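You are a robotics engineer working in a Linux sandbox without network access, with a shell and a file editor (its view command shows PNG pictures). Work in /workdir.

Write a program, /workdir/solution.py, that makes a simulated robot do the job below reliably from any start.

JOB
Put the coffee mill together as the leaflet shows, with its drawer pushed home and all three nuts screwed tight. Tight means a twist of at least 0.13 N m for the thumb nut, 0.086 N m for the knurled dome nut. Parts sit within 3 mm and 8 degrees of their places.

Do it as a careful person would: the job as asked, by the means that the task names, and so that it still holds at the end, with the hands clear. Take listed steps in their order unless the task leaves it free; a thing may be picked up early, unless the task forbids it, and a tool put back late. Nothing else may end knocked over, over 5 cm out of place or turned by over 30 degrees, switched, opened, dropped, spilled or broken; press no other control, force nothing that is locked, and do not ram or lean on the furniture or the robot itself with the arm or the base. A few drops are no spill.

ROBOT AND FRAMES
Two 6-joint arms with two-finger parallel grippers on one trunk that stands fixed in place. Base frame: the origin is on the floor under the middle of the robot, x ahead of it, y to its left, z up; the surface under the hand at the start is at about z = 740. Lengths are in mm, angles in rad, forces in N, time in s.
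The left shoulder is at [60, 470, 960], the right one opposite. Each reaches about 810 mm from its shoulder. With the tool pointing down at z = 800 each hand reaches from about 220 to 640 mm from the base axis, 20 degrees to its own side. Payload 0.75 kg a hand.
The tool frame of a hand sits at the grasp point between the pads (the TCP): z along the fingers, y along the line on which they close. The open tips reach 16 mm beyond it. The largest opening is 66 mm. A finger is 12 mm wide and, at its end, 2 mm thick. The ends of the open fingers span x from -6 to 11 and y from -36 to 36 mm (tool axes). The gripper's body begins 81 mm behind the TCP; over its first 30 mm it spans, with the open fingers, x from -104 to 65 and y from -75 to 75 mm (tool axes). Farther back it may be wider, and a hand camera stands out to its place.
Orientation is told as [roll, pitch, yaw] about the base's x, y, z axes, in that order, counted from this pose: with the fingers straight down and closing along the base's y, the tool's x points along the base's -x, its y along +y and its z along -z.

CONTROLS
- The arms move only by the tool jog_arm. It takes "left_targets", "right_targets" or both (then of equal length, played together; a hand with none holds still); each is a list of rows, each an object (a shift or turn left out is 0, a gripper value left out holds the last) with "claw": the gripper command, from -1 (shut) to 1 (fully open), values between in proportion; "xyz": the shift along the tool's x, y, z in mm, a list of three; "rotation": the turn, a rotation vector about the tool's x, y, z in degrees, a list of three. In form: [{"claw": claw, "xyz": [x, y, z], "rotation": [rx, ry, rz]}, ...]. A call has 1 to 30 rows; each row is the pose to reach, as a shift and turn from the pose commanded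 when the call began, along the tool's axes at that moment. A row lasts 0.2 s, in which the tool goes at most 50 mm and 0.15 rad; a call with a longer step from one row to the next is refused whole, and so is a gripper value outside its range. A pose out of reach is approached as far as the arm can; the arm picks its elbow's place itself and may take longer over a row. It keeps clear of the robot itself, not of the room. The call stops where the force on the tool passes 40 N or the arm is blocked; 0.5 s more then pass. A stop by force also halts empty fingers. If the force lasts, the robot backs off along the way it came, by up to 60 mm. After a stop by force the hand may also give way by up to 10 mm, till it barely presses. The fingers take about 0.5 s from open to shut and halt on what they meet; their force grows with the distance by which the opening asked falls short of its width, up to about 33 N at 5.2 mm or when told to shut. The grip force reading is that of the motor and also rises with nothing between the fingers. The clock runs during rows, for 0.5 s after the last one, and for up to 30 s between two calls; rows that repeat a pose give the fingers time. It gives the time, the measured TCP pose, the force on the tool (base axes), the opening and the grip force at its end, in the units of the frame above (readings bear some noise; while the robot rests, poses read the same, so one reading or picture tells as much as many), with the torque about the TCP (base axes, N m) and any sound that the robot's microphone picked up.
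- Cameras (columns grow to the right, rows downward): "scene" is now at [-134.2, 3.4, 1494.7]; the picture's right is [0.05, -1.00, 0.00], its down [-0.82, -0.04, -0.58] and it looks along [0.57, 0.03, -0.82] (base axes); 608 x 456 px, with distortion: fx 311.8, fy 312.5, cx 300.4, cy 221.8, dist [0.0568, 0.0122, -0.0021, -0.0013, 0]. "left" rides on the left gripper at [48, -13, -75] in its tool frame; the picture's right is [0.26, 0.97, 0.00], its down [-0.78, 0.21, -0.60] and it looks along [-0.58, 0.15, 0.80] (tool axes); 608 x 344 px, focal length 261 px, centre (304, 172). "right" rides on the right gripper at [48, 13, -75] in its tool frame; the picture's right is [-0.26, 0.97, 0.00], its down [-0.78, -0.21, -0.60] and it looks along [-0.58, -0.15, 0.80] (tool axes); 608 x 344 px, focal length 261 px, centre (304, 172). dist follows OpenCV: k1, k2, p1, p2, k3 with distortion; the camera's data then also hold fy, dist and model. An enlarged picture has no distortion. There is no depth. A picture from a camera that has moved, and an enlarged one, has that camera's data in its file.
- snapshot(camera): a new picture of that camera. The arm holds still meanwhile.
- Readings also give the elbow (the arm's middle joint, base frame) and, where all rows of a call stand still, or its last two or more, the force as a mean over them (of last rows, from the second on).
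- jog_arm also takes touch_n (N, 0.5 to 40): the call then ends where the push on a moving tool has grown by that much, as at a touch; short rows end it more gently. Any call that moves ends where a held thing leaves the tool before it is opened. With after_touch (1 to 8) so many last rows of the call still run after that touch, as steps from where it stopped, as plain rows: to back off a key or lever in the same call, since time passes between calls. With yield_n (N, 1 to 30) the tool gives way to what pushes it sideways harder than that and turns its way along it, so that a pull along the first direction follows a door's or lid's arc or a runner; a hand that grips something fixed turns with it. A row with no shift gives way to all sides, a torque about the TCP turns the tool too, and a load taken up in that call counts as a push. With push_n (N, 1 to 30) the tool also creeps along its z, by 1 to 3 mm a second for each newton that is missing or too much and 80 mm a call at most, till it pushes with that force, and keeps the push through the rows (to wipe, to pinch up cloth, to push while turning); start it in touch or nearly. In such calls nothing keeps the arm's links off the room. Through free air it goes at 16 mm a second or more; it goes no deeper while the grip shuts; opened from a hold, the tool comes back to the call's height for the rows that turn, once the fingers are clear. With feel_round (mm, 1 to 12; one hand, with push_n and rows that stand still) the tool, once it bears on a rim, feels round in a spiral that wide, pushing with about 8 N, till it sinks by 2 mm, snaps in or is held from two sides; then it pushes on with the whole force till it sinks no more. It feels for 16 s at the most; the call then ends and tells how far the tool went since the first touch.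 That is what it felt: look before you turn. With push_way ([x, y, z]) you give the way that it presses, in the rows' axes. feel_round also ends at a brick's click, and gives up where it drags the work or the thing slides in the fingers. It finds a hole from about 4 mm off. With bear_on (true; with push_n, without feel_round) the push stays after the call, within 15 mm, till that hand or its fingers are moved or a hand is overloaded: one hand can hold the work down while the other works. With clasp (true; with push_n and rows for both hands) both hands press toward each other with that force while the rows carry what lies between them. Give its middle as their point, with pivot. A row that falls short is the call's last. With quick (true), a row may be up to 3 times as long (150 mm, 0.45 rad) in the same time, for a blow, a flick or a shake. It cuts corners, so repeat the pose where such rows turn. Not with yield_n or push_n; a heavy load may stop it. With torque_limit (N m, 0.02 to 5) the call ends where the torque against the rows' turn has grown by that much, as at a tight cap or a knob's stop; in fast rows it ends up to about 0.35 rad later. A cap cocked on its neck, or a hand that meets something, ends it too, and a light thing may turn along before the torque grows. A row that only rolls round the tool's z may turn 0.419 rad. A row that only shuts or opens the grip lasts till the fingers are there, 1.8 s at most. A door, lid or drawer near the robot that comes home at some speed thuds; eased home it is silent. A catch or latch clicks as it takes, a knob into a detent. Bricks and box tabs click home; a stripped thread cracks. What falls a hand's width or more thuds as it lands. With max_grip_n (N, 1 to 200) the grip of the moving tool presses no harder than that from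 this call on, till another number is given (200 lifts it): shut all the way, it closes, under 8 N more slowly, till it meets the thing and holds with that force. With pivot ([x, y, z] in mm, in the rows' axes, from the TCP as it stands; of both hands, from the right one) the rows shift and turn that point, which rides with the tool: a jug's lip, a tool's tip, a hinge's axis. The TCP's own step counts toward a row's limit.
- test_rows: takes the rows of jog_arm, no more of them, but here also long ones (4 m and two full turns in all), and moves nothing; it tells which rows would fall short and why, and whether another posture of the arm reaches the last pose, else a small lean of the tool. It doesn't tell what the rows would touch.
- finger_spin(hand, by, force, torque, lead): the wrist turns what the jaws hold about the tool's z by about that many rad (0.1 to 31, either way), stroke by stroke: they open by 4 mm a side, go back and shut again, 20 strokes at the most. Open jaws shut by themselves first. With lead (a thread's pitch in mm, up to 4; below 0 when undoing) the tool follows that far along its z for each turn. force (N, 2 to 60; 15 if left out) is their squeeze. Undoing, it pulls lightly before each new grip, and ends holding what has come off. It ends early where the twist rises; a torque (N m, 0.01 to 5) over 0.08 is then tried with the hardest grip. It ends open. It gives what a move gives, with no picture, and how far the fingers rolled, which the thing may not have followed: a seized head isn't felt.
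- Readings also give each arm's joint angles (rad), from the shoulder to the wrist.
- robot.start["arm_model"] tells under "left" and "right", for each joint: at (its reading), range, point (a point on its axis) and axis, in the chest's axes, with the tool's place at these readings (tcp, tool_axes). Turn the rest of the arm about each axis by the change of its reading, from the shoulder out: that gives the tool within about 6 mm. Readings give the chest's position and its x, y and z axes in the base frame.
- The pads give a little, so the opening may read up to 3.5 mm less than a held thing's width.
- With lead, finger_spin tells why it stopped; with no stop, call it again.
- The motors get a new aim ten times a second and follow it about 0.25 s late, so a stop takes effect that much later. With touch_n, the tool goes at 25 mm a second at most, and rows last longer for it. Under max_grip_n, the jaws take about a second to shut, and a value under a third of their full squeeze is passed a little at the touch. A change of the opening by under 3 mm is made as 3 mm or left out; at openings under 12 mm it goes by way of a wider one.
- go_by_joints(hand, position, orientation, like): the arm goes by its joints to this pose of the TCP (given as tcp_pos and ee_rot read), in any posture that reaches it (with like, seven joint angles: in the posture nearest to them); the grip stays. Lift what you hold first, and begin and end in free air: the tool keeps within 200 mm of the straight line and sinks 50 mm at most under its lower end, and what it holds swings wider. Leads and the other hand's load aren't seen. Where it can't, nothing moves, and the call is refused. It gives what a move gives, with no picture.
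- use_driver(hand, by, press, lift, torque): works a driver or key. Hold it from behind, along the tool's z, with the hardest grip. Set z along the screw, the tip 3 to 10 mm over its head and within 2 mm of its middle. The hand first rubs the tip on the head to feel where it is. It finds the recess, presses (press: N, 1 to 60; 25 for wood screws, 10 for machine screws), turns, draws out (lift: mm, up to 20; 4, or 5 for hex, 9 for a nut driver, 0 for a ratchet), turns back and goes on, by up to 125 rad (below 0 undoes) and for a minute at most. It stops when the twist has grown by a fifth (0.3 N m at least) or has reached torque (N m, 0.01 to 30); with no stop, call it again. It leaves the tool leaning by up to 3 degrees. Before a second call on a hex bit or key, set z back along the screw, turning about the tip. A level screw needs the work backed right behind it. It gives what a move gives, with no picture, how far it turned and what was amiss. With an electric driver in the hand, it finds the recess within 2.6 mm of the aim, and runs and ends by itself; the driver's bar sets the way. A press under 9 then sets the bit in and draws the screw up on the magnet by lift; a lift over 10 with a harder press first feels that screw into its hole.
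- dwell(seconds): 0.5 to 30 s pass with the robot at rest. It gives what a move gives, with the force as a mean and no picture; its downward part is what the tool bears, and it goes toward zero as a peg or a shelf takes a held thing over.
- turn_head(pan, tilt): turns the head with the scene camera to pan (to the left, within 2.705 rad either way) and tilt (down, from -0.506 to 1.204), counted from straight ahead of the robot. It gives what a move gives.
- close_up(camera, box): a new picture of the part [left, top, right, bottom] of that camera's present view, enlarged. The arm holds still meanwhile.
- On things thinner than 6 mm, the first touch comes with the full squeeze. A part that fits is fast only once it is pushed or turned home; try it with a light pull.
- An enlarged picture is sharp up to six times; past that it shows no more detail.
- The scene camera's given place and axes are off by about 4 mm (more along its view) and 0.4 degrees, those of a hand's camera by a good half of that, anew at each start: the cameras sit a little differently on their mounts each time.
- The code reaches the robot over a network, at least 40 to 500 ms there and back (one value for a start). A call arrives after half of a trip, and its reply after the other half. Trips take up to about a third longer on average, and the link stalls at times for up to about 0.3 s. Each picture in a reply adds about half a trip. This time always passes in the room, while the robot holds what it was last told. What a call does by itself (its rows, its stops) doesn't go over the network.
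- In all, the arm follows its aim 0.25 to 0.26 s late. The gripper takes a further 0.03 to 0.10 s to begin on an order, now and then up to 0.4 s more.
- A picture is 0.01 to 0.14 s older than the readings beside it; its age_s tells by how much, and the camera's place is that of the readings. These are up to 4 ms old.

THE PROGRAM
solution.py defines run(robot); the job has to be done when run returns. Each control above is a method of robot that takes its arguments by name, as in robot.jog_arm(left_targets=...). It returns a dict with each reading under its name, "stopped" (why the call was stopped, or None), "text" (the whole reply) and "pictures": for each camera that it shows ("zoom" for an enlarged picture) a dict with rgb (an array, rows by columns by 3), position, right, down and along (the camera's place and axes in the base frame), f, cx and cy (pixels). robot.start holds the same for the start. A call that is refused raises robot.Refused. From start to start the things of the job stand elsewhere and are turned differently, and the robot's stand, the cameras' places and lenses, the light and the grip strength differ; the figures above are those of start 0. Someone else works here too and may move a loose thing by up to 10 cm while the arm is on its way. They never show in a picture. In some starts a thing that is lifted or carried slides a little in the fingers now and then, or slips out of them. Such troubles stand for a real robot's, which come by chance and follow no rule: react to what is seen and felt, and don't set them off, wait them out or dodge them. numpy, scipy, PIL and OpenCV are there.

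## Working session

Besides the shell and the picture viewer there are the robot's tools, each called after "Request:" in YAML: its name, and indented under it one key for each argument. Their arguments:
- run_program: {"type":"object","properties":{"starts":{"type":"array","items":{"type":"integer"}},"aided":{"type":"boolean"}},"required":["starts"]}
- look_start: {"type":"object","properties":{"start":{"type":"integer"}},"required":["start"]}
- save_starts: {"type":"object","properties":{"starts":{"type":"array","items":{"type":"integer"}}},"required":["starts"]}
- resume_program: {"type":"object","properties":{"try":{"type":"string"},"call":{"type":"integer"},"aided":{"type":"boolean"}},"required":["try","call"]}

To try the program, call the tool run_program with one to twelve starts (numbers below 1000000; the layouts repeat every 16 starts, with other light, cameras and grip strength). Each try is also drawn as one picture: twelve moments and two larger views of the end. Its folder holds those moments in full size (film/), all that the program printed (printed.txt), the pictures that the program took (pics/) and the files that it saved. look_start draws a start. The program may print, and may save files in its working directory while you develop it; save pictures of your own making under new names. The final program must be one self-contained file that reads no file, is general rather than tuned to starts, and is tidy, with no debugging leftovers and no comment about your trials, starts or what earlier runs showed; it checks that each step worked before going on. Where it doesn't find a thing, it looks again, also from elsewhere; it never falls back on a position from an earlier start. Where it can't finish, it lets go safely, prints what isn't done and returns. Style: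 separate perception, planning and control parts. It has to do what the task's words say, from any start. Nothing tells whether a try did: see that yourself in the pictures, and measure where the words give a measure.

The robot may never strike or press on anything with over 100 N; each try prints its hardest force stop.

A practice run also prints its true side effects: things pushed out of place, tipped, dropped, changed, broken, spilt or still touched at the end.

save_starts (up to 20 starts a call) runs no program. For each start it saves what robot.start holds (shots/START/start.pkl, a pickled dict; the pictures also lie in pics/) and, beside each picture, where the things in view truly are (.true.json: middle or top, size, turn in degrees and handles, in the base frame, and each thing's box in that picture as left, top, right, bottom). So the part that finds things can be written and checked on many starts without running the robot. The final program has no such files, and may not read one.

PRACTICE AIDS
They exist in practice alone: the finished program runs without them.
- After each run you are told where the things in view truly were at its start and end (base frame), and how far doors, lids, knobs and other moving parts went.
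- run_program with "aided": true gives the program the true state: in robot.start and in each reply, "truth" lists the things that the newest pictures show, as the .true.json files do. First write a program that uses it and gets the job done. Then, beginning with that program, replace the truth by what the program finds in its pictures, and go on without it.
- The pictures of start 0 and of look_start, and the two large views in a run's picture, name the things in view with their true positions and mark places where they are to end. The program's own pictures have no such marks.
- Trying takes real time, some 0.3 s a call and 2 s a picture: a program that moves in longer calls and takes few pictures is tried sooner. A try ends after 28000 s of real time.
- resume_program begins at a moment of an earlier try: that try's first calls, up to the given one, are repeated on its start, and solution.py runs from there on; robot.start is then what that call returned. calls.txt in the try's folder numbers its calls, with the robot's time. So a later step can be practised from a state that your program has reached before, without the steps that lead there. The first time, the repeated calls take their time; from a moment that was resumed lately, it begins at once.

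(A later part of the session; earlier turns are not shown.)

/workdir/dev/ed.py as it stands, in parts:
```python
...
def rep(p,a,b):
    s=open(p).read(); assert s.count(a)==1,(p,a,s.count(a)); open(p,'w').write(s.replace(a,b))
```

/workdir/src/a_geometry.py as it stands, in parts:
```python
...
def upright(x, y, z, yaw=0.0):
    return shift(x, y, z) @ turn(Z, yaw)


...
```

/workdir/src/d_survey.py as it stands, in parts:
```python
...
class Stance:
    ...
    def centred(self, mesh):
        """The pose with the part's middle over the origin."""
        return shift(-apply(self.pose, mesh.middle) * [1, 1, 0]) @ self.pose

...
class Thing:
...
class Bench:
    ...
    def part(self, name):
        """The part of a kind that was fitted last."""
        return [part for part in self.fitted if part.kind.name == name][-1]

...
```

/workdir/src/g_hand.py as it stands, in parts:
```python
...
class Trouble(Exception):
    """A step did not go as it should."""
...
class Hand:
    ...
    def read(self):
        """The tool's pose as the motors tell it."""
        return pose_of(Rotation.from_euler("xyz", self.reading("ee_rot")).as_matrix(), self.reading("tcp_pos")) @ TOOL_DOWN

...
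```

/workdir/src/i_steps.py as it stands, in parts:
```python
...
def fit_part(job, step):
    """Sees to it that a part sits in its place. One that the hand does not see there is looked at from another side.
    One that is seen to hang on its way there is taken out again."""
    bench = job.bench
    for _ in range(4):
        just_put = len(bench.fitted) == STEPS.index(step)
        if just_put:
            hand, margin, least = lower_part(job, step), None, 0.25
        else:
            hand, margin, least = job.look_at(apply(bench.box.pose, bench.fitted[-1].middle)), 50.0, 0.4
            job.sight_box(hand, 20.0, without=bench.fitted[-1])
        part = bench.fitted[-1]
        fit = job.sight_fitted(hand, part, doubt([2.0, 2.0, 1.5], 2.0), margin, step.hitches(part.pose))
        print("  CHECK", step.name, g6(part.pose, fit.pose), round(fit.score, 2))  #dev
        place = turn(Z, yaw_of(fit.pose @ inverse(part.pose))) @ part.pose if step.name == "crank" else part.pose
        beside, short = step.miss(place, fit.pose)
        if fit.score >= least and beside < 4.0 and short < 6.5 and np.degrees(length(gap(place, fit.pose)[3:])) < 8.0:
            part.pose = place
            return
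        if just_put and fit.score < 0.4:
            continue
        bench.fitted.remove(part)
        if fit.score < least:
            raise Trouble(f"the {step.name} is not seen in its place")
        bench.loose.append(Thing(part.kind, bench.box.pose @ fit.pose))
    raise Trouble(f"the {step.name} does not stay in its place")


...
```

```bash
cd /workdir && cat src/g_hand.py src/j_run.py build.py
```

```text
# =============================================================================
# Control: the hands.
# =============================================================================


class Trouble(Exception):
    """A step did not go as it should."""


class Link:
    """The robot's calls, with the newest readings kept."""

    def __init__(self, robot):
        self.robot, self.readings = robot, robot.start

    def call(self, name, **arguments):
        try:
            reply = getattr(self.robot, name)(**arguments)
        except self.robot.Refused as refusal:
            raise Trouble(f"{name} was refused: {refusal}") from refusal
        if "left_tcp_pos" in reply:
            self.readings = reply
        return reply


SAG = np.array([0.0, -17.0, -9.0, 0.0, 1.0, 0.0]) / 1000
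BIG = np.array([True, True, True, False, False, False])
MOST_SLACK = np.array([20.0, 60.0, 40.0, 6.0, 6.0, 6.0]) / 1000
OFFSET_SPREAD = np.array([25.0, 20.0, 25.0, 60.0, 50.0, 50.0]) / 1000
OFFSET_DRIFT = np.array([2.0, 2.5, 3.0, 6.0, 6.0, 6.0]) / 1000
ROW_TURN = 0.12


def claw_for(opening):
    return float(np.clip(2 * opening / FULL_OPENING - 1, -1.0, 1.0))


class Hand:
    """One arm with its gripper and camera. Its poses are true ones, as far as they are known."""

    def __init__(self, link, name):
        self.link, self.name = link, name
        start = link.robot.start
        self.arm = Kinematics(start["arm_model"][name], np.array(start["chest position"]))
        self.camera = Camera(link, name, start["pictures"][name])
        self.mount = inverse(self.read) @ View(start["pictures"][name]).pose
        self.slack, self.offsets, self.travel = np.zeros(6), np.zeros(6), 0.0
        self.load, self.hold = None, None
        at_tool = self.arm.jacobian(self.joints)[:3] / 6.0
        self.doubt = np.linalg.inv(np.diag(OFFSET_SPREAD ** -2) + at_tool.T @ at_tool)

    def reading(self, key):
        return np.array(self.link.readings[f"{self.name}_{key}"])

    @property
    def read(self):
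        """The tool's pose as the motors tell it."""
        return pose_of(Rotation.from_euler("xyz", self.reading("ee_rot")).as_matrix(), self.reading("tcp_pos")) @ TOOL_DOWN

    @property
    def pose(self):
        return self.arm.forward(self.joints + self.offsets)

    @property
    def joints(self):
        return self.arm.solve(self.read)

    @property
    def opening(self):
        return float(self.reading("gripper_width"))

    @property
    def twist(self):
        """The torque against a roll about the tool's z, with the wrist's friction in it."""
        return float(-self.reading("ft_torque") @ self.pose[:3, 2])

    def joints_for(self, pose):
        return self.arm.solve(pose) - self.offsets

    def friction(self, joints):
        """How far the command has to lead each of the three big joints before it moves."""
        reach = length((self.arm.frames(joints)[1] - self.arm.shoulder)[:2])
        return np.array([3.5, np.clip(0.06 * reach - 16.0, 8.0, 18.0), 5.5, 0.0, 0.0, 0.0]) / 1000

    def play(self, path, opening=None, rows_each=1, lead=None, **options):
        """Goes through joint angles, a row each. The big joints get a lead; the wrist's misses count half, as they scatter."""
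        start = before = self.joints
        origin = inverse(self.arm.forward(start + SAG + self.slack))
        slack, poses = self.slack * BIG if lead is None else lead, [HERE]
        for joints in path:
            way = np.clip((joints - before) / 0.002, -1.0, 1.0)
            slack = slack + way * np.maximum(self.friction(joints) - np.sign(way) * slack, 0.0)
            last, pose, before = poses[-1], origin @ self.arm.forward(joints + SAG + slack), joints
            step = gap(last, pose)
            count = max(rows_each, 1 + int(max(length(step[:3]) / 48.0, length(step[3:]) / (0.4 if options.get("quick") else 0.145))))
            poses += [between(last, pose, (k + 1) / count) for k in range(count)]
        claw = {} if opening is None else {"claw": claw_for(opening)}
        rows = [{"xyz": pose[:3, 3].tolist(), "rotation": np.degrees(rotvec_of(pose)).tolist(), **claw} for pose in poses[1:31]]
        reply = self.link.call("jog_arm", **{f"{self.name}_targets": rows}, **options)
        slid = np.clip(np.abs(self.joints - start) / 0.08, 0.0, 1.0)
        slack = slack + (before - self.joints) * np.where(BIG, 1.0 - slid, 0.5)
        self.slack = np.zeros(6) if reply["stopped"] else np.clip(slack, -MOST_SLACK, MOST_SLACK)
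        self.travel += 0.05 + length((self.joints - start)[:5]) + 0.1 * abs((self.joints - start)[5])
        if self.load and self.opening < max(self.hold.width - 6.0, self.hold.width / 3):
            name, self.load = self.load.kind.name, None
            raise Trouble(f"the {name} has slipped out of the fingers")
        return reply

    def follow(self, course, step, **options):
        """Goes along joint angles that are given as a function from 0 to 1, at step mm a row."""
        shares = np.linspace(0.0, 1.0, 21)
        poses = [self.arm.forward(course(share)) for share in shares]
        steps = np.array([gap(a, b) for a, b in zip(poses, poses[1:])])
        rates = np.maximum(np.linalg.norm(steps[:, :3], axis=1) / step, np.linalg.norm(steps[:, 3:], axis=1) / ROW_TURN)
        marks = np.r_[0.0, np.cumsum(rates + 1e-6)]
        count = int(np.ceil(marks[-1]))
        path = [course(share) for share in np.interp(np.arange(1, count + 1) / count * marks[-1], marks, shares)]
        for part in np.array_split(path, 1 + count // 27):
            reply = self.play(part, **options)
            if reply["stopped"]:
                break
        return reply

    def line(self, goal, step=15.0, **options):
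        """Goes to a pose in a straight line."""
        start = self.pose
        return self.follow(lambda share: self.joints_for(between(start, goal, share)), step, **options)

    def travel_to(self, goal, room, opening=None):
        """Goes to a pose over whatever is in the way."""
        loads = [(self.load.kind.mesh, self.slid(drop)) for drop in (0.0, self.load.kind.slide)] if self.load else []
        solid = hand_solid(max(self.opening, opening or 0.0), *loads)
        course = plan_way(self.arm, room, solid, self.joints + self.offsets, self.arm.solve(goal))
        return self.follow(lambda share: course(share) - self.offsets, 25.0 if self.load else 35.0, opening=opening)

    def carry_to(self, pose, room):
        """Brings what the hand holds to a pose. It may slide on the way, so it is carried high and looked at before it comes down."""
        self.travel_to(self.tool_for(raised(pose, self.load.kind.slide)), room)
        self.locate_load(self.look(apply(self.carried, self.load.kind.mesh.corners), 22.0))
        self.line(self.tool_for(pose), 10.0)

    def slid(self, drop, swing=0.0):
        """The pose in the hand that its load has after sliding down and swinging round between the pads."""
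        return shift(unit(-self.pose[2, :3] * [1, 0, 1]) * drop) @ turn(Y, swing, PIVOT) @ self.load.pose

    @property
    def carried(self):
        """The pose of what the hand holds."""
        return self.pose @ self.load.pose

    def tool_for(self, pose):
        """The tool's pose that brings what it holds to a pose."""
        return pose @ inverse(self.load.pose)

    def miss(self, goal, point):
        return gap(self.pose @ shift(point), goal @ shift(point))

    def nudge(self, goal, point=ORIGIN, way=Z, **options):
        """One small move of a point that rides with the tool. It is most exact across a way, and spares the big joints."""
        joints = self.joints
        weights = np.eye(6) / 0.009
        weights[:3, :3] = np.eye(3) / 0.5 - np.outer(way, way) * (1 / 0.5 - 1 / 1.0)
        effect = self.arm.jacobian(joints + self.offsets)
        effect[:3] -= cross_matrix(goal[:3, :3] @ point) @ effect[3:]
        effect, miss, choices = weights @ effect, weights @ self.miss(goal, point), []
        for free in product((False, True), repeat=3):
            used, step = np.r_[free, True, True, True], np.zeros(6)
            step[used] = np.linalg.lstsq(effect[:, used], miss, rcond=None)[0]
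            turned_round = (step * self.slack < 0) * np.minimum(np.abs(self.slack) / 0.01, 1.0) * BIG
            choices.append((length(effect @ step - miss) ** 2 + 0.2 * sum(free) + 1.5 * turned_round.sum(), step))
        return self.play([joints + min(choices, key=lambda choice: choice[0])[1]], rows_each=3, **options)

    def settle(self, goal, within=1.0, point=ORIGIN, way=Z, tries=5):
        """Brings a point that rides with the tool to its place, and the tool nearly to its axes."""
        for _ in range(tries):
            miss = self.miss(goal, point)
            along = miss[:3] @ way
            if max(length(miss[:3] - way * along), abs(along) * 0.6, length(miss[3:]) * 70.0) < within:
                break
            self.nudge(goal, point, way)

    def roll(self, goal, point, **options):
        """Turns the upright tool to a goal's heading with the wrist alone, and keeps a point of it over the goal's.
        The big joints creep meanwhile, so they are given a slight lead towards the goal."""
        first, last = self.joints + self.offsets, self.arm.solve(goal)
        lead = np.clip(2.0 * (last - first), -0.6 * self.friction(first), 0.6 * self.friction(first))
        joints, path = first.copy(), []
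        for share in np.linspace(0.0, 1.0, 2 + int(abs(last[5] - first[5]) / (0.38 if options.get("quick") else 0.13)))[1:]:
            joints[5] = first[5] + (last[5] - first[5]) * share
            for _ in range(2):
                here, effect = self.arm.forward(joints), self.arm.jacobian(joints)[:, 3:5]
                effect = effect[:3] - cross_matrix(here[:3, :3] @ point) @ effect[3:]
                joints[3:5] += np.linalg.solve(effect[:2], (apply(goal, point) - apply(here, point))[:2])
            path.append(joints - self.offsets)
        return self.play(path, lead=lead, **options)

    def grip(self, opening, **options):
        """Opens or shuts the fingers to so many mm, and tells the opening that they come to."""
        self.link.call("jog_arm", **{f"{self.name}_targets": [{"claw": claw_for(opening)}]}, **options)
        return self.opening

    def release(self, opening):
        """Opens the fingers to so many mm, draws them back, and opens them fully."""
        self.load = None
        self.grip(opening)
        self.line(backed(self.pose, 55.0))
        self.grip(FULL_OPENING)

    def look(self, points=None, margin=0.0):
        view = self.camera.close_up(self.pose @ self.mount, points, margin)
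        view.screens = [(finger_screen(self.opening), self.pose)]
        return view

    def locate(self, view, shape, expected, own_doubt, reach, screens=(), least=0.35):
        """Fits a resting thing in a view of this hand, and learns from it how far the joints' readings are off."""
        self.doubt = self.doubt + np.diag(OFFSET_DRIFT ** 2) * min(self.travel, 1.0)
        self.travel, before = 0.0, self.pose
        effect = -self.arm.jacobian(self.joints + self.offsets)
        effect[:3] -= cross_matrix(expected[:3, 3] - before[:3, 3]) @ effect[3:]
        spread = effect @ self.doubt @ effect.T + own_doubt
        roll = np.degrees(np.sqrt(np.trace(spread[3:, 3:]) / 3))
        rolls = np.arange(-2, 3) * 3.0 if roll > 2 else (-2.0, 0.0, 2.0) if roll > 0.8 else (0.0,)
        fit = fit_near([view], shape, expected, spread, reach, screens, rolls, (0.95, 1.0, 1.05) if reach > 12 else (1.0,))
        if fit.score >= least:
            gain = self.doubt @ effect.T @ np.linalg.inv(spread)
            self.offsets = self.offsets + gain @ gap(expected, fit.pose)
            self.doubt = self.doubt - gain @ (spread - fit.covariance) @ gain.T
            change = self.pose @ inverse(before)
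            fit.pose, view.pose = change @ fit.pose, change @ view.pose
            view.screens = [(mesh, change @ pose) for mesh, pose in view.screens]
        return fit

    def locate_load(self, view, screens=()):
        """Fits what the hand holds in a view of its own. It may have slid down or swung round between the pads."""
        tool, load = self.pose, self.load
        play = doubt([1.5, 0.3, 1.5], [0.6, 3.0, 0.6], -load.pose[:3, 3])
        play[3:, 3:] += np.outer(load.pose[:3, 2], load.pose[:3, 2]) * np.radians(load.kind.twist) ** 2
        axes = np.kron(np.eye(2), tool[:3, :3])
        play = axes @ play @ axes.T
        fit = fit_near([view], load.kind.shape, self.carried, play, 4.0, screens, (0.0,))
        guesses = [tool @ self.slid(drop, swing)
                   for drop in np.arange(0.0, load.kind.slide + 1, 4.0) for swing in range(-18, 19, 6) if drop or swing]
        enough = max(20, fit.count // (2 if fit.score >= load.kind.least else 4))
        slid = fit_best(view, load.kind.shape, guesses, play, 2.5, screens, enough)
        if slid.score > fit.score + 0.06 and slid.count >= enough:
            print("  SLID", g6(self.carried, slid.pose), fit.score, fit.count, slid.score, slid.count)  #dev
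            fit = slid
        if fit.score >= load.kind.least:
            load.pose = inverse(tool) @ fit.pose
        return fit

    def find_mount(self):
        """Finds from the open fingers how the camera sits on the hand."""
        fingers = finger_lines(self.opening)
        view = self.camera.close_up(self.mount, [[4, -33, 16], [4, 33, 16], [0, -36, -14], [0, 36, -14]], 8.0)
        fit = fit_near([view], [(fingers, HERE)], HERE, doubt(3.0, 0.2, view.eye), 13.0, (), (0.0,), np.arange(0.85, 1.16, 0.03))
        if fit.score < 0.55:
            raise Trouble(f"the {self.name} camera does not show the fingers clearly")
        self.mount = inverse(fit.pose) @ self.mount

# =============================================================================
# The job.
# =============================================================================

TRIES = 5
TASKS = [("find the parts", get_bearings, None), ("bring the box within reach", move_box, None),
         ("put in the drawer", fit_drawer, STEPS[0]), ("push the drawer home", push_drawer, STEPS[0]),
         ("put in the ring burr", fit_part, STEPS[1]), ("put in the spindle", fit_part, STEPS[2]),
         ("put on the hopper", fit_part, STEPS[3]),
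         ("put on the first thumb nut", fit_part, STEPS[4]), ("tighten the first thumb nut", screw_thumb_nut, STEPS[4]),
         ("put on the second thumb nut", fit_part, STEPS[5]), ("tighten the second thumb nut", screw_thumb_nut, STEPS[5]),
         ("put on the crank", fit_part, STEPS[6]),
         ("put on the dome nut", fit_part, STEPS[7]), ("tighten the dome nut", screw_dome_nut, STEPS[7]),
         ("turn the crank as the leaflet shows", point_crank, STEPS[7]),
         ("see that the drawer is still home", push_drawer, STEPS[0])]


def attempt(job, name, action, step):
    """Does a task. After trouble it looks at the whole bench again and starts the task anew."""
    for failures in range(TRIES):
        job.failures = failures
        try:
            if failures:
                job.look_round()
            action(job, *([step] if step else []))
            return True
        except Trouble as trouble:
            print(f"Could not {name}: {trouble}.")
            on_trouble(job)  #dev
    return False


def work(job, tasks):
    for number, task in enumerate(tasks):
        if not attempt(job, *task):
            return [name for name, _, _ in tasks[number:]]
        on_done(job, task[0])  #dev
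    return []


def run(robot):
    job = Job(robot)
    undone = work(job, TASKS)
    for action in (empty_hands, Job.park_both):
        try:
            action(job)
        except Trouble as trouble:
            print(f"Could not clear the hands: {trouble}.")
    print("Not done: " + ", ".join(undone) + "." if undone else "The coffee mill is put together.")
"""python3 build.py [OUT]: joins src/*.py into one file without the #dev lines."""
import glob, sys
text = "\n".join(open(f).read() for f in sorted(glob.glob("/workdir/src/*.py")))
text = "".join(line for line in text.splitlines(True) if not line.rstrip().endswith("#dev"))
compile(text, "solution", "exec")
open(sys.argv[1] if len(sys.argv) > 1 else "/workdir/solution.py", "w").write(text)
```

```bash
cd /workdir && cat src/f_plan.py
```

```text
# =============================================================================
# Planning: room for the hand, grips and ways.
# =============================================================================


class Solid:
    """Convex pieces that move together, to measure their distance from other things."""

    def __init__(self, *pieces):
        self.pieces = [np.reshape(piece, (-1, 3)) for piece in pieces]
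        self.corners = np.concatenate(self.pieces)
        self.planes = [np.unique(ConvexHull(piece).equations.round(3), axis=0).astype(np.float32) for piece in self.pieces]

    def distance(self, points, limit):
        """The distance to the nearest of the points, negative inside, and limit at the most."""
        for piece, planes in zip(self.pieces, self.planes):
            near = points[np.all((points > piece.min(0) - limit) & (points < piece.max(0) + limit), axis=1)]
            if len(near):
                limit = min(limit, float((near @ planes[:, :3].T + planes[:, 3]).max(1).min()))
        return limit


FULL_OPENING = 66.0


def hand_solid(opening, *loads):
    """The gripper in the tool frame, with the boxes round what it carries: pairs of a mesh and its pose."""
    finger = finger_lofts(opening, -72.0)[0]
    carried = [apply(pose, block(*zip(mesh.corners.min(0), mesh.corners.max(0)))) for mesh, pose in loads]
    return Solid(finger, finger * [1, -1, 1], block((-104, 65), (-75, 75), (-200, -81)),
                 block((-30, 65), (-45, 45), (-81, -68)), *carried)


@lru_cache(maxsize=16)
def bare_hand(opening):
    return hand_solid(opening)


ROBOT_PLATE = Mesh(block((150, 182), (-320, 320), (800, 835)))


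class Room:
    """Bodies on the table that a hand has to keep clear of."""

    def __init__(self, bodies, boards=()):
        self.boards = boards
        self.points = np.concatenate([ROBOT_PLATE.skin, *(apply(pose, mesh.skin) for mesh, pose in bodies)])

    def floor(self, points, border=0.0):
        """The height of the table or board under each point."""
        heights = np.full(len(points), TABLE_Z)
        for mesh, pose in self.boards:
            over = np.all(np.abs(apply(inverse(pose), points)[:, :2]) < mesh.corners.max(0)[:2] + border, axis=1)
            heights[over] = BOARD_Z
        return heights

    def headroom(self, solid, pose, border=3.0):
        corners = apply(pose, solid.corners)
        return float((corners[:, 2] - self.floor(corners, border)).min())

    def depth_of(self, body):
        """How far a body lies below the top of what stands within its outline."""
        corners = apply(body[1], body[0].corners)
        walls = ConvexHull(corners[:, :2]).equations
        within = (self.points[:, :2] @ walls[:, :2].T + walls[:, 2]).max(1) < 0.0
        return max(0.0, self.points[within, 2].max(initial=0.0) - corners[:, 2].min())

    def clearance(self, solid, pose, limit=20.0):
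        corners = apply(pose, solid.corners)
        near = np.all((self.points > corners.min(0) - limit) & (self.points < corners.max(0) + limit), axis=1)
        return solid.distance(apply(inverse(pose), self.points[near]).astype(np.float32), limit)


def strain(arm, pose):
    """How awkward a pose, or each of many, is for an arm: 0 for an easy one, infinite where it is out of reach."""
    stretch = np.linalg.norm(arm.reach(pose), axis=-1)
    _, _, _, roll, bend, twist = np.moveaxis(np.abs(arm.solve(pose)), -1, 0)
    excess = np.array([(stretch - 500) / 60, (stretch - 560) / 20, (0.7 - bend) / 0.25, (twist - 2.5) / 0.4])
    beyond = (stretch > 597) | (bend < 0.3) | (bend > 2.1) | (roll > 1.7) | (twist > 2.9)
    return np.where(beyond, np.inf, (np.maximum(excess, 0.0) ** 2).sum(0))


class Grip:
    """The tool's pose in a part's frame, the width that it holds and the opening to come with."""

    def __init__(self, point, tips, azimuth, lean, width, opening, cost=0.0, middle=2.5, rest=HERE):
        """With the part resting so, the pads meet it at point and reach down to the height tips. A lean lowers the camera's side."""
        angle, spot = np.radians(lean), apply(rest, point)
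        beyond = (spot[2] - tips - 5 * abs(np.sin(angle))) / np.cos(angle)
        self.pose = inverse(rest) @ shift(spot) @ turn(Z, azimuth) @ turn(Y, -lean) @ TOOL_DOWN @ shift(-middle, 0.0, beyond - 16.0)
        self.point, self.width, self.opening, self.up = point, width, opening, rest[2, :3]
        self.cost = cost + (lean / 25) ** 2

    def narrowed(self):
        """The same grip, for a part that lies close to something."""
        grip = copy(self)
        grip.opening, grip.cost = self.width + 9.0, self.cost + 4.0
        return grip

    def holds(self, opening):
        """Whether the part is between fingers that have shut to this opening."""
        return max(self.width - 4.0, self.width / 2) < opening < self.width + 2.0


LEANS = range(-30, 51, 5)
GRIPS = {
    "box": [Grip(apply(turn(Z, side), (0, 46.5, 82.5)), 76.5, side + flip, lean, 47, 63, side % 180 == 0)
            for side in range(0, 360, 90) for flip in (0, 180) for lean in LEANS],
    "drawer": [Grip((0, -17, 22), 12, 90, lean, 56, 66) for lean in LEANS],
    "ring": [Grip((0, 0, 19.5), 13.5, azimuth, lean, 44, 62) for azimuth in range(30, 360, 60) for lean in LEANS],
    "spindle": [Grip((0, 0, 49), 49 - 7 * np.cos(np.radians(lean)) - 5 * np.sin(np.radians(lean)), azimuth, lean, 10, 40)
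                for azimuth in range(0, 360, 15) for lean in range(0, 36, 5)],
    "hopper": [Grip((0, 0, 46.5), 37, side + off, lean, 22, 42, (off / 15) ** 2)
               for side in (90, 270) for off in (-30, -15, 0, 15, 30) for lean in LEANS if abs(off) + lean <= 60],
    "crank": [Grip((0, 0, 7), 2, side + off, lean, 20, 44, (off / 15) ** 2 + side / 90)
              for side in (0, 180) for off in (-30, -15, 0, 15, 30) for lean in LEANS if side == 0 or lean <= 35],
    "thumb nut": [Grip((0, 0, 10), 4, azimuth, lean, 19.5, 42) for azimuth in range(0, 360, 15) for lean in LEANS],
    "dome nut": [Grip((0, 0, 8), 2.5, azimuth, lean, 21.5, 44) for azimuth in range(0, 360, 15) for lean in LEANS]}
END_FOR_END = turn(X, 180, THUMB_NUT.middle)
SPARE_GRIPS = {
    "thumb nut": [Grip((0, 0, 5), 5, azimuth, lean, 19.5, 42, rest=END_FOR_END)
                  for azimuth, lean in ((180, -40), (180, -45), (0, 45), (0, 50))],
    "drawer": [Grip((0, y, 22), 12, azimuth, lean, 56, 66) for y in (-17, 9, 35) for azimuth in (90, 270) for lean in LEANS]
    + [Grip((*point, 25), 18, azimuth + flip, lean, 3.8, 24, 1.5) for point, azimuth in (((0, 55), 0), ((26, 12), 90), ((-26, 12), 90))
       for flip in (0, 180) for lean in range(-30, 36, 5)],
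    "crank": [Grip((80, 0, 25), 16, azimuth, lean, 23.5, 44, 1.0) for azimuth in range(0, 360, 30) for lean in LEANS]
    + [Grip((x, 0, width / 2), 4, azimuth, lean, width, width + 20, 1.0, rest=stance.pose) for x, width in ((0, 12), (40, 4.5))
       for stance in KINDS["crank"].stances[1:] for azimuth in (0, 180) for lean in range(-30, 31, 5)]}


def add_lying_grips(name, point, width):
    """A part that has fallen over is taken by a round place, from its top end at a slant, so that the hand can stand it up.
    Where that cannot be done, it is first moved by any grip, also with the hand canted to one side."""
    kind, spares = KINDS[name], SPARE_GRIPS.setdefault(name, [])
    for rest in (stance.pose for stance in kind.stances[1:]):
        top = heading(rest[:3, 2])
        GRIPS[name] += [Grip(point, 2.5, top + 180, lean, width, width + 22, rest=rest) for lean in (45, 50) if kind.rolls]
        spares += [Grip(point, 2.5, top + side, lean, width, width + 22, rest=rest) for side in (0, 180) for lean in LEANS]
        for side, lean, cant in product((0, 180), (-25, 0, 20, 35), (-42, -30, -15, 0, 15, 30, 42)):
            grip = Grip(point, apply(rest, point)[2] - 4.0, top + side, lean, width, width + 12, 2.0 + (cant / 20) ** 2, rest=rest)
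            grip.pose = turn(Z, cant, point) @ grip.pose
            spares.append(grip)


add_lying_grips("spindle", (0, 0, 49), 10)
add_lying_grips("spindle", (0, 0, 66), 10)
add_lying_grips("crank", (80, 0, 23), 23.5)
add_lying_grips("thumb nut", (0, 0, 8), 19.5)
add_lying_grips("dome nut", (0, 0, 7.5), 21.5)
STAND_OFF = 65.0
DRAWER_PUSH = Grip((0, -38, 19), 16.5, 90, 30, 30, 30, middle=-1.33)


def backed(pose, distance):
    return pose @ shift(0.0, 0.0, -distance)


def raised(pose, height):
    return shift(0.0, 0.0, height) @ pose


def crowding(room, grip, tool):
    """How narrow it is for the open hand on its way to a grip: 0 in the open, infinite where it would hit."""
    solid = bare_hand(grip.opening)
    gap_left = min(room.clearance(solid, backed(tool, distance), 15.0) for distance in (0.0, 20.0, STAND_OFF))
    if gap_left < 0.5 or room.headroom(solid, tool) < -4.0:
        return np.inf
    near_board = sum(room.headroom(solid, tool, border) < -4.0 for border in (7.0, 12.0))
    return ((15.0 - gap_left) / 6) ** 2 + 2.0 * near_board + 25.0 * (gap_left < 2.5)


def arc(first, last, lift):
    """Joint angles from 0 to 1 along a way that the shoulder raises by lift rad in between."""
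    def course(share):
        rise = lift * min(1.0, share / 0.2, (1 - share) / 0.2)
        ahead = np.clip((share - 0.15) / 0.7, 0.0, 1.0) if lift else share
        return first + (last - first) * ahead + rise * np.array([0.0, -1.0, 0.0, 0.0, 0.6, 0.0])

    return course


def plan_way(arm, room, solid, first, last):
    """The lowest arc between two postures that is nowhere nearer to things than at its ends, or than 25 mm."""
    def gaps(course):
        poses = [arm.forward(course(share)) for share in np.linspace(0.0, 1.0, 25)]
        return np.array([min(room.clearance(solid, pose, 25.0), room.headroom(solid, pose)) for pose in poses])

    best = None
    for lift in (0.0, 0.06, 0.12, 0.2, 0.3, 0.4):
        course = arc(first, last, lift)
        along = gaps(course)
        wanted = np.minimum(np.minimum(along[0] + np.arange(25) * 3.0, along[-1] + np.arange(25)[::-1] * 3.0), 25.0)
        short = (wanted - along).max()
        if best is None or short < best[0]:
            best = short, course
        if short < 2.0:
            break
    return best[1]


BOX_SOLID = Solid(block((-70, 70), (-70, 70), (0, LID_Z)))
WORK_X, WORK_Y, WORK_YAW = 303.0, -80.0, 180.0


def level(pose):
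    """A pose of the box as it stands on the table."""
    middle = apply(pose, Z * LID_Z)
    return upright(middle[0], middle[1], TABLE_Z, yaw_of(pose))


def plan_box_way(box, room):
    """The poses that draw the box out from between the boards and turn it to where both hands reach it."""
    start, yaw, best = box[:2, 3], yaw_of(box), (np.inf, None)
    angle = wrap(WORK_YAW - yaw)
    for aside in (0.0, 15.0, -15.0, 35.0, -35.0, 55.0):
        goal = np.array([WORK_X, WORK_Y + aside])
        narrow = (45.0 - room.clearance(BOX_SOLID, upright(*goal, TABLE_Z, WORK_YAW), 45.0)) / 6
        for slant in (0.0, 0.1, -0.1, 0.25, -0.25):
            out = np.array([WORK_X, start[1] + slant * (start[0] - WORK_X)]) if start[0] > WORK_X + 25 else start
            draw = np.linspace(0, 1, 1 + int(length(out - start) / 15), endpoint=False)
            swivel = np.linspace(0, 1, 2 + int(max(length(goal - out) / 15, abs(angle) / 8)))
            way = ([upright(*(start + (out - start) * s), TABLE_Z, yaw) for s in draw]
                   + [upright(*(out + (goal - out) * s), TABLE_Z, yaw + angle * s) for s in swivel])
            cost = narrow + abs(aside) / 10 + abs(slant) * 4 + max(20.0 - room.clearance(BOX_SOLID, pose) for pose in way[2:] or way)
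            best = min(best, (cost, way), key=lambda choice: choice[0])
    return best[1]


def plan_box_stroke(arms, way, room):
    """The arm and grip that take the box farthest along a way, and the poses up to there."""
    best = (np.inf, None, None, None)
    for name, arm in arms.items():
        for grip in GRIPS["box"]:
            tools = np.array(way) @ grip.pose
            worst = strain(arm, tools[0]) + 0.3 * strain(arm, backed(tools[0], STAND_OFF))
            jumps = np.abs(np.diff(arm.solve(tools)[:, 5])) > 1.0
            count = np.argmax(np.r_[False, jumps | (strain(arm, tools[1:]) > max(worst, 6.0)), True])
            cost = grip.cost + worst + 0.5 * (len(way) - count) + 3.0 * (count < len(way))
            if count > 1 and cost < best[0]:
                cost += crowding(room, grip, way[0] @ grip.pose)
                best = min(best, (cost, name, grip, way[:count]), key=lambda choice: choice[0])
    return best[1:]


EYE = np.array([48.0, 0.0, -75.0])


def plan_viewpoint(arms, spot, distance, room, screens=()):
    """The arm and pose from which a hand's camera sees, between the open fingers, round a spot that screens may hide."""
    def cost(choice):
        name, aside, lean = choice
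        pose = pose_for(*choice)
        if strain(arms[name], pose) > 50 or room.clearance(bare_hand(FULL_OPENING), pose, 30.0) < 30.0:
            return np.inf
        hidden = np.zeros(len(around), bool)
        for mesh, place in screens:
            hidden |= mesh.hides(apply(inverse(place) @ pose, EYE), apply(inverse(place), around))
        return strain(arms[name], pose) + abs(lean) / 20 + abs(aside) / 60 + 20.0 * hidden.mean()

    def pose_for(name, aside, lean):
        facing = turn(Z, heading(spot - arms[name].shoulder) + aside)
        return shift(spot) @ facing @ turn(Y, -lean) @ TOOL_DOWN @ shift(distance * 0.5, 0, -distance)

    around = spot + np.concatenate([circle(10.0, 0.0, 4), circle(25.0, 0.0, 8), circle(50.0, 0.0, 12)])
    best = min(product(arms, range(-120, 121, 30), range(-20, 50, 10)), key=cost)
    return best[0], pose_for(*best)


def plan_search(bench, guess):
    """The spots round which a part is looked for: where the head has seen it, behind the mill, on its lid, and all over the table."""
    middle, height = bench.box.middle, (TABLE_Z + BOARD_Z) / 2
    behind = middle + unit((middle - bench.head[:3, 3]) * [1, 1, 0]) * 110.0
    spots = [*([guess.middle] if guess else []), behind, *product((540.0, 320.0), (-290.0, 0.0, 290.0))]
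    return [*(np.r_[spot[:2], height] for spot in spots), np.r_[middle[:2], TABLE_Z + LID_Z]]


def seats(place, step):
    """A part's place in the box's frame, in each of the turns that will do."""
    return [place @ turn(Z, angle) for angle in np.arange(0.0, 360.0, step)]


class Thread:
    """How a nut is screwed down: to what height, with what twist, by which hands, and how their fingers stand over its seat."""

    def __init__(self, seat, least, wanted, hands, tips, headings):
        self.seat, self.least, self.wanted = seat, least, wanted
        self.hands, self.tips, self.headings = hands, tips, headings


class Step:
    """A part with its places and the way that it goes in. At each gate, so many mm short of its place, it enters something."""

    def __init__(self, name, places, way, above, gates, point=ORIGIN, thread=None):
        self.name, self.places, self.way = name, places, np.array(way, float)
        self.above, self.gates, self.point, self.thread = above, gates, np.array(point, float), thread

    def miss(self, place, pose):
        """How far a part is beside its way to a place, and how far short of that place."""
        miss = apply(pose, self.point) - apply(place, self.point)
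        return length(miss - self.way * (miss @ self.way)), float(-miss @ self.way)

    def short_of(self, place, distance):
        return shift(-self.way * distance) @ place

    def hitches(self, place):
        """Poses in which the part may be found instead: on its way in, turned beside its seat, or down its thread."""
        distances = range(0, 88, 4) if self.name == "drawer" else (-3.0, -6.0) if self.thread else (0.0, *self.gates)
        turns = {"ring": range(-30, 31, 10), "hopper": range(-30, 31, 10), "crank": range(-45, 46, 5)}.get(self.name, (0,))
        return [self.short_of(turn(Z, angle, place[:3, 3]) @ place, distance) for distance in distances for angle in turns]


CRANK_Z = 146.0
CRANK_DROOP = turn(Y, 8.0, (6.0, 0.0, 0.0))
STUD_THREAD = Thread(90.7, 0.13, 0.21, ("left", "right"), 7.5, (45, 225))
SPINDLE_THREAD = Thread(CRANK_Z + 13, 0.086, 0.18, ("right",), 4.0, range(0, 360, 15))
STEPS = [Step("drawer", [shift(0, -29.0, 9.5)], Y, 111.4, [88.0], (0, 57, 0)),
         Step("ring", seats(shift(0, 0, POCKET_Z), 60), -Z, 32.0, [11.3]),
         Step("spindle", seats(shift(0, 0, 60.7), 15), -Z, 54.0, [24.0, 14.0]),
         Step("hopper", seats(upright(0, 0, LID_Z + 1, 45), 180), -Z, 98.0, [40.5, 15.7], (0, 0, 30)),
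         Step("thumb nut", seats(shift(STUD_XY, STUD_XY, 96.9), 15), -Z, 24.0, [5.8], thread=STUD_THREAD),
         Step("thumb nut", seats(shift(-STUD_XY, -STUD_XY, 96.9), 15), -Z, 24.0, [5.8], thread=STUD_THREAD),
         Step("crank", seats(shift(0, 0, CRANK_Z), 60), -Z, 38.0, [22.2, 11.4]),
         Step("dome nut", seats(shift(0, 0, CRANK_Z + 16.8), 15), -Z, 22.0, [5.4], thread=SPINDLE_THREAD)]
BLOCK_HEADING = 70.0
SPINDLE_PLAY = 0.8


def plan_places(step, bench):
    """A step's places, as what is already fitted has left them."""
    if step.name == "crank":
        places = [turn(Z, yaw_of(bench.part("spindle").pose)) @ place for place in step.places]
        return [place for place in places if 30 <= (yaw_of(bench.box.pose @ place) - BLOCK_HEADING) % 360 < 150]
    if step.name == "dome nut":
        return [shift(bench.part("crank").pose[:3, 0] * [1, 1, 0] * SPINDLE_PLAY) @ place for place in step.places]
    return step.places


def plan_block(box):
    """The pose in which a level hand's shut fingers stand in the way of the crank's knob."""
    return shift(box[:3, 3]) @ turn(Z, BLOCK_HEADING) @ shift(71.0, 0.0, CRANK_Z + 12) @ turn(Y, 88) @ TOOL_DOWN


STROKE = 45.0
PIVOT = np.array([2.5, 0.0, 10.0])


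def plan_strokes(arms, box, seat, thread):
    """The arm that turns a nut, and its tool's pose in the box's frame halfway through a stroke."""
    def cost(choice):
        arm, ends = arms[choice[0]], np.array([box @ choice[1] @ turn(Z, angle, PIVOT) for angle in (-STROKE, 0.0, STROKE)])
        return (strain(arm, ends) + (arm.solve(ends)[:, 5] / 2) ** 2).sum() + 2.0 * (choice[0] == "left")

    stances = [upright(*seat + Z * thread.tips, angle) @ TOOL_DOWN @ shift(-PIVOT[0], 0.0, -16.0) for angle in thread.headings]
    return min(product(arms, stances), key=cost)


def plan_place(arm, held, goals, room, opening, onward=0.0):
    """The cost and the number of the goal at which a part that is held so is best put down."""
    solid, best, tools = bare_hand(opening), (np.inf, 0), np.array(goals) @ inverse(held)
    costs = onward + strain(arm, tools) + 0.5 * strain(arm, raised(tools, 40.0)) + (arm.solve(tools)[:, 5] / 2) ** 2
    for number in np.argsort(costs):
        if costs[number] >= best[0]:
            break
        gap_left = room.clearance(solid, tools[number], 10.0) if room.headroom(solid, tools[number]) > -4.0 else -np.inf
        if gap_left > -2.5:
            best = min(best, (costs[number] + ((10.0 - gap_left) / 4) ** 2, number))
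    return best


def grip_costs(arm, poses, grips):
    """How awkward it is for an arm to take a part at each of some poses by each of some grips, and to put it down there."""
    tools = np.array(poses)[:, None] @ np.array([grip.pose for grip in grips])
    costs = np.array([strain(arm, row) + 0.3 * strain(arm, backed(row, STAND_OFF)) for row in tools]) + [grip.cost for grip in grips]
    suited = np.array(poses)[:, 2, :3] @ np.array([grip.up for grip in grips]).T > 0.64
    return np.where(suited, costs, np.inf), np.where(tools[..., 2, 2] < -0.6, costs, np.inf)


def plan_pick(arms, thing, grips, goals, room, onward=0.0):
    """The cost, arm and grip with which a part is best taken to one of some goals."""
    choices = [(cost, name, grip) for name, arm in arms.items()
               for cost, grip in zip(grip_costs(arm, [thing.pose], grips)[0][0], grips)]
    best = (np.inf, None, None)
    for cost, name, grip in sorted(choices, key=lambda choice: choice[0]):
        if cost + np.min(onward) >= best[0]:
            break
        cost += crowding(room, grip, thing.pose @ grip.pose)
        if cost < best[0]:
            cost += plan_place(arms[name], inverse(grip.pose), goals, room, grip.width, onward)[0]
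            best = min(best, (cost, name, grip), key=lambda choice: choice[0])
    return best


REGRIP = 10.0
REST_SPOTS = ((330.0, 240.0), (290.0, 90.0), (320.0, -270.0))


def list_rests(kind, room):
    """Poses in which a part can be put down on the free table."""
    taken = cKDTree(np.concatenate([room.points, *(apply(pose, mesh.skin) for mesh, pose in room.boards)])[:, :2])
    grid = np.array(list(product(np.arange(280.0, 381.0, 10.0), np.arange(-380.0, 381.0, 10.0))))
    lack = np.maximum(kind.mesh.radius + 25.0 - taken.query(grid)[0], 0.0)
    spots = [grid[np.argmin(np.linalg.norm(grid - spot, axis=1) + 20.0 * lack)] for spot in REST_SPOTS]
    return [upright(*spot, TABLE_Z, yaw) @ stance.centred(kind.mesh) for spot in spots for stance in kind.stances for yaw in range(0, 360, 15)]


def plan_rests(arms, kind, goals, room):
    """Where a part can be put down to be taken anew, and the cost from each such pose on to one of some goals."""
    rests = list_rests(kind, room)
    grips = GRIPS[kind.name] + SPARE_GRIPS.get(kind.name, [])
    takes, puts = np.stack([grip_costs(arm, rests, grips) for arm in arms.values()], 1)
    onward = np.array([[plan_place(arm, inverse(grip.pose), goals, room, grip.width)[0] if grip in GRIPS[kind.name] else np.inf
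                        for grip in grips] for arm in arms.values()])
    for _ in range(2):
        totals = (takes + onward[:, None]).min(0)
        costs = REGRIP + totals.min(1) + [crowding(room, grips[k], rest @ grips[k].pose) for rest, k in zip(rests, totals.argmin(1))]
        onward = np.minimum(onward, (puts + costs[:, None]).min(1))
    return rests, costs


def plan_turn_over(arms, kind, pose, room):
    """A thumb nut that stands at a pose, counted as upside down and as turned so that a hand can lay it on its side."""
    rests, onward = plan_rests(arms, kind, seats(pose, 15), room)
    things = [Thing(kind, seat @ END_FOR_END) for seat in seats(pose, 15)]
    return min(things, key=lambda thing: plan_pick(arms, thing, SPARE_GRIPS[kind.name], rests, room, onward)[0])
```

```bash
cd /workdir && cat > /tmp/e.py <<'EOF'
exec(open('dev/ed.py').read())
rep('src/i_steps.py', '''        if just_put and fit.score < 0.4:
            continue
        bench.fitted.remove(part)
        if fit.score < least:
            raise Trouble(f"the {step.name} is not seen in its place")
        bench.loose.append(Thing(part.kind, bench.box.pose @ fit.pose))
''', '''        if fit.score >= 0.56:
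            bench.fitted.remove(part)
            bench.loose.append(Thing(part.kind, bench.box.pose @ fit.pose))
        elif not just_put:
            bench.fitted.remove(part)
            raise Trouble(f"the {step.name} is not seen in its place")
''')
rep('src/f_plan.py', '''    return [upright(*spot, TABLE_Z, yaw) @ stance.centred(kind.mesh) for spot in spots for stance in kind.stances for yaw in range(0, 360, 15)]
''', '''    return [upright(*spot, TABLE_Z, yaw) @ stance.centred(kind.mesh)
            for spot in spots for stance in kind.stances for yaw in range(0, 360, 15)]
''')
EOF
python3 /tmp/e.py; cat dev/ed.py; cat src/c_fit.py | sed -n 100,241p
```

```text
def sub(p, a, b, new):
    s=open(p).read(); i=s.index(a); j=len(s) if b is None else s.index(b,i)
    open(p,'w').write(s[:i]+new+s[j:])
def rep(p,a,b):
    s=open(p).read(); assert s.count(a)==1,(p,a,s.count(a)); open(p,'w').write(s.replace(a,b))
        """How strong an edge along the line is at each pixel's step across it."""
        steps = np.arange(-reach, reach + 1)
        spots = (self.pixels[:, None] + self.normals[:, None] * steps[:, None]).astype(np.float32)
        side = (self.normals[:, None, ::-1] * [1.5, -1.5]).astype(np.float32)
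        dx, dy = (sum(cv2.remap(slope, spots + k * side, None, cv2.INTER_LINEAR) for k in (-1, 0, 1)) / 3
                  for slope in self.view.slopes(blur))
        nx, ny = self.normals.T[:, :, None, None]
        return np.linalg.norm(dx * nx + dy * ny, axis=2), np.linalg.norm(dy * nx - dx * ny, axis=2)

    def edges_near(self, reach, blur=1.0, count=4):
        """For each point the offsets and weights of the strongest edges within reach."""
        across, along = self.contrast(reach + 1, blur)
        before, here, after = across[:, :-2], across[:, 1:-1], across[:, 2:]
        clear = np.maximum(here - 1.5 * along[:, 1:-1] - EDGE_FLOOR, 0.0) * ((here > before) & (here >= after))
        fine = 0.5 * (before - after) / np.minimum(before - 2 * here + after, -1e-9)
        best = np.argsort(-clear, axis=1)[:, :count]
        clear = np.take_along_axis(clear, best, 1)
        return best - reach + np.clip(np.take_along_axis(fine, best, 1), -0.5, 0.5), clear / (clear + EDGE_HALF)

    def leverage(self, origin):
        """How far each point moves across its line, in pixels, per step of the bodies."""
        axes = self.view.pose[:3, :3]
        local = (self.points - self.view.eye) @ axes
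        depth = local[:, 2:]
        slant = -(self.normals * local[:, :2]).sum(1, keepdims=True) / depth
        push = (self.view.focal / depth * np.hstack([self.normals, slant])) @ axes.T
        return np.hstack([push, np.cross(self.points - origin, push)])


EDGE_FLOOR = 0.012
EDGE_HALF = 0.06


def doubt(mm, degrees, lever=(0.0, 0.0, 0.0)):
    """The covariance of a pose that may shift, and turn about a point at lever from its origin."""
    spread = np.diag(np.r_[np.ones(3) * mm, np.radians(np.ones(3) * degrees)])
    spread[:3, 3:] = cross_matrix(np.asarray(lever, float)) @ spread[3:, 3:]
    return spread @ spread.T


class Fit:
    """A pose, with the share of its outline that lies on edges and what doubt is left."""

    def __init__(self, pose, score=0.0, count=0, covariance=None):
        self.pose, self.score, self.count, self.covariance = pose, score, count, covariance


def fit_pose(views, shape, start, covariance, prior=None, screens=(), reaches=(12, 8, 5, 3, 3)):
    """Moves a shape, a list of meshes with their poses in it, onto the edges in the views."""
    prior = start if prior is None else prior
    stiffness = np.linalg.inv(covariance)
    pose, score, count, normal = start, 0.0, 0, stiffness
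    for reach in reaches:
        bodies = [(mesh, pose @ place) for mesh, place in shape]
        outlines = [line for line in (Outline(view, bodies, screens) for view in views) if len(line)]
        count = sum(map(len, outlines))
        if count < 12:
            return Fit(pose, 0.0, count, covariance)
        found = [line.edges_near(reach, 1.0 if reach < 10 else 1.6) for line in outlines]
        offsets, strengths = (np.concatenate(part) for part in zip(*found))
        leverage = np.concatenate([line.leverage(pose[:3, 3]) for line in outlines])
        step, strain = np.zeros(6), gap(prior, pose)
        for width in np.geomspace(reach / 1.5, max(0.6, reach / 6), 6):
            misses = offsets - (leverage @ step)[:, None]
            weights = strengths * np.exp(-0.5 * (misses / width) ** 2)
            weights = weights / (weights.sum(1, keepdims=True) + 0.15)
            weights = weights * (0.25 / (width ** 2 + 0.3))
            normal = leverage.T @ (leverage * weights.sum(1, keepdims=True)) + stiffness
            step = np.linalg.solve(normal, leverage.T @ (weights * offsets).sum(1) - stiffness @ strain)
        misses = offsets - (leverage @ step)[:, None]
        score = float((strengths * np.exp(-0.5 * (misses / 1.0) ** 2)).max(1).mean())
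        pose = moved(pose, step)
    return Fit(pose, score, count, np.linalg.inv(normal))


class EdgeMap:
    """A view's edges, sorted by direction and widened, to slide outlines over."""

    DIRECTIONS = 12

    def __init__(self, view, shrink=2):
        self.shrink = shrink
        dx, dy = view.slopes(1.0 if shrink < 3 else 1.6)
        xx, yy, xy = (cv2.GaussianBlur(np.einsum("ijk,ijk->ij", a, b), (0, 0), 1.0) for a, b in ((dx, dx), (dy, dy), (dx, dy)))
        even, odd = xx - yy, 2 * xy
        size = np.hypot(even, odd) + 1e-12
        even, odd, strength = even / size, odd / size, np.maximum(np.sqrt(size) - 1.5 * EDGE_FLOOR, 0.0)
        strength /= strength + EDGE_HALF
        self.layers = np.zeros((self.DIRECTIONS, *strength[::shrink, ::shrink].shape), np.float32)
        for k, (cosine, sine, _) in enumerate(circle(0.5, 0.0, self.DIRECTIONS)):
            layer = strength * cv2.pow(cv2.addWeighted(even, cosine, odd, sine, 0.5), 6)
            layer = cv2.GaussianBlur(cv2.dilate(layer, np.ones((3, 3), np.uint8)), (0, 0), 0.6 * shrink)
            self.layers[k] = layer[::shrink, ::shrink]

    def slide(self, outline, reach):
        """The outline's mean match for every shift within reach pixels, and those shifts."""
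        n = int(np.ceil(reach / self.shrink))
        height, width = self.layers.shape[1:]
        angles = np.arctan2(outline.normals[:, 1], outline.normals[:, 0])
        layers = np.round(angles * self.DIRECTIONS / np.pi).astype(int) % self.DIRECTIONS
        total = np.zeros((2 * n + 1, 2 * n + 1), np.float32)
        for layer, (x, y) in zip(layers, np.round(outline.pixels / self.shrink).astype(int)):
            left, top, right, bottom = max(x - n, 0), max(y - n, 0), min(x + n + 1, width), min(y + n + 1, height)
            total[top - y + n:bottom - y + n, left - x + n:right - x + n] += self.layers[layer, top:bottom, left:right]
        return total / max(len(outline), 1), np.arange(-n, n + 1) * self.shrink

    def best_shifts(self, outline, reach, count=1):
        total, shifts = self.slide(outline, reach)
        rows, columns = np.nonzero(total >= cv2.dilate(total, np.ones((5, 5), np.uint8)))
        order = np.argsort(-total[rows, columns])[:count]
        return [(float(total[rows[k], columns[k]]), np.array([shifts[columns[k]], shifts[rows[k]]])) for k in order]


def fit_near(views, shape, expected, covariance, reach, screens=(), rolls=(-3.0, 0.0, 3.0), scales=(1.0,)):
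    """Fits a shape that may lie up to reach mm beside where it is expected."""
    view, starts = views[0], []
    edges = view.edge_map
    middle = apply(expected @ shape[0][1], shape[0][0].middle)
    ray, pixel = middle - view.eye, view.project(middle)
    pixels = reach * view.focal / max(ray @ view.pose[:3, 2], 30.0)
    for roll in rolls:
        for scale in scales:
            pose = shift(ray * (scale - 1)) @ turn(ray, roll, middle) @ expected
            outline = Outline(view, [(mesh, pose @ place) for mesh, place in shape], screens, 6.0, 250)
            for match, offset in edges.best_shifts(outline, pixels, 2):
                starts.append((match, shift(view.rays(pixel + offset) * length(ray) * scale - ray * scale) @ pose))
    starts.sort(key=lambda start: -start[0])
    fits = [fit_pose(views, shape, pose, covariance, expected, screens) for _, pose in starts[:3]]
    return max(fits, key=lambda fit: fit.score)


def fit_best(view, shape, guesses, covariance, reach, screens=(), least_count=20):
    """Fits a shape that lies within reach mm of one of many guesses."""
    starts = []
    for guess in guesses:
        middle = apply(guess @ shape[0][1], shape[0][0].middle)
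        outline = Outline(view, [(mesh, guess @ place) for mesh, place in shape], screens, 6.0, 150)
        match = view.edge_map.best_shifts(outline, reach * view.focal / length(middle - view.eye))[0][0]
        starts.append((match * min(len(outline) / least_count, 1.0), guess))
    starts.sort(key=lambda start: -start[0])
    fits = [fit_near([view], shape, guess, covariance, reach, screens, (0.0,)) for _, guess in starts[:2]]
    return max(fits, key=lambda fit: fit.score * min(fit.count / least_count, 1.0))
```

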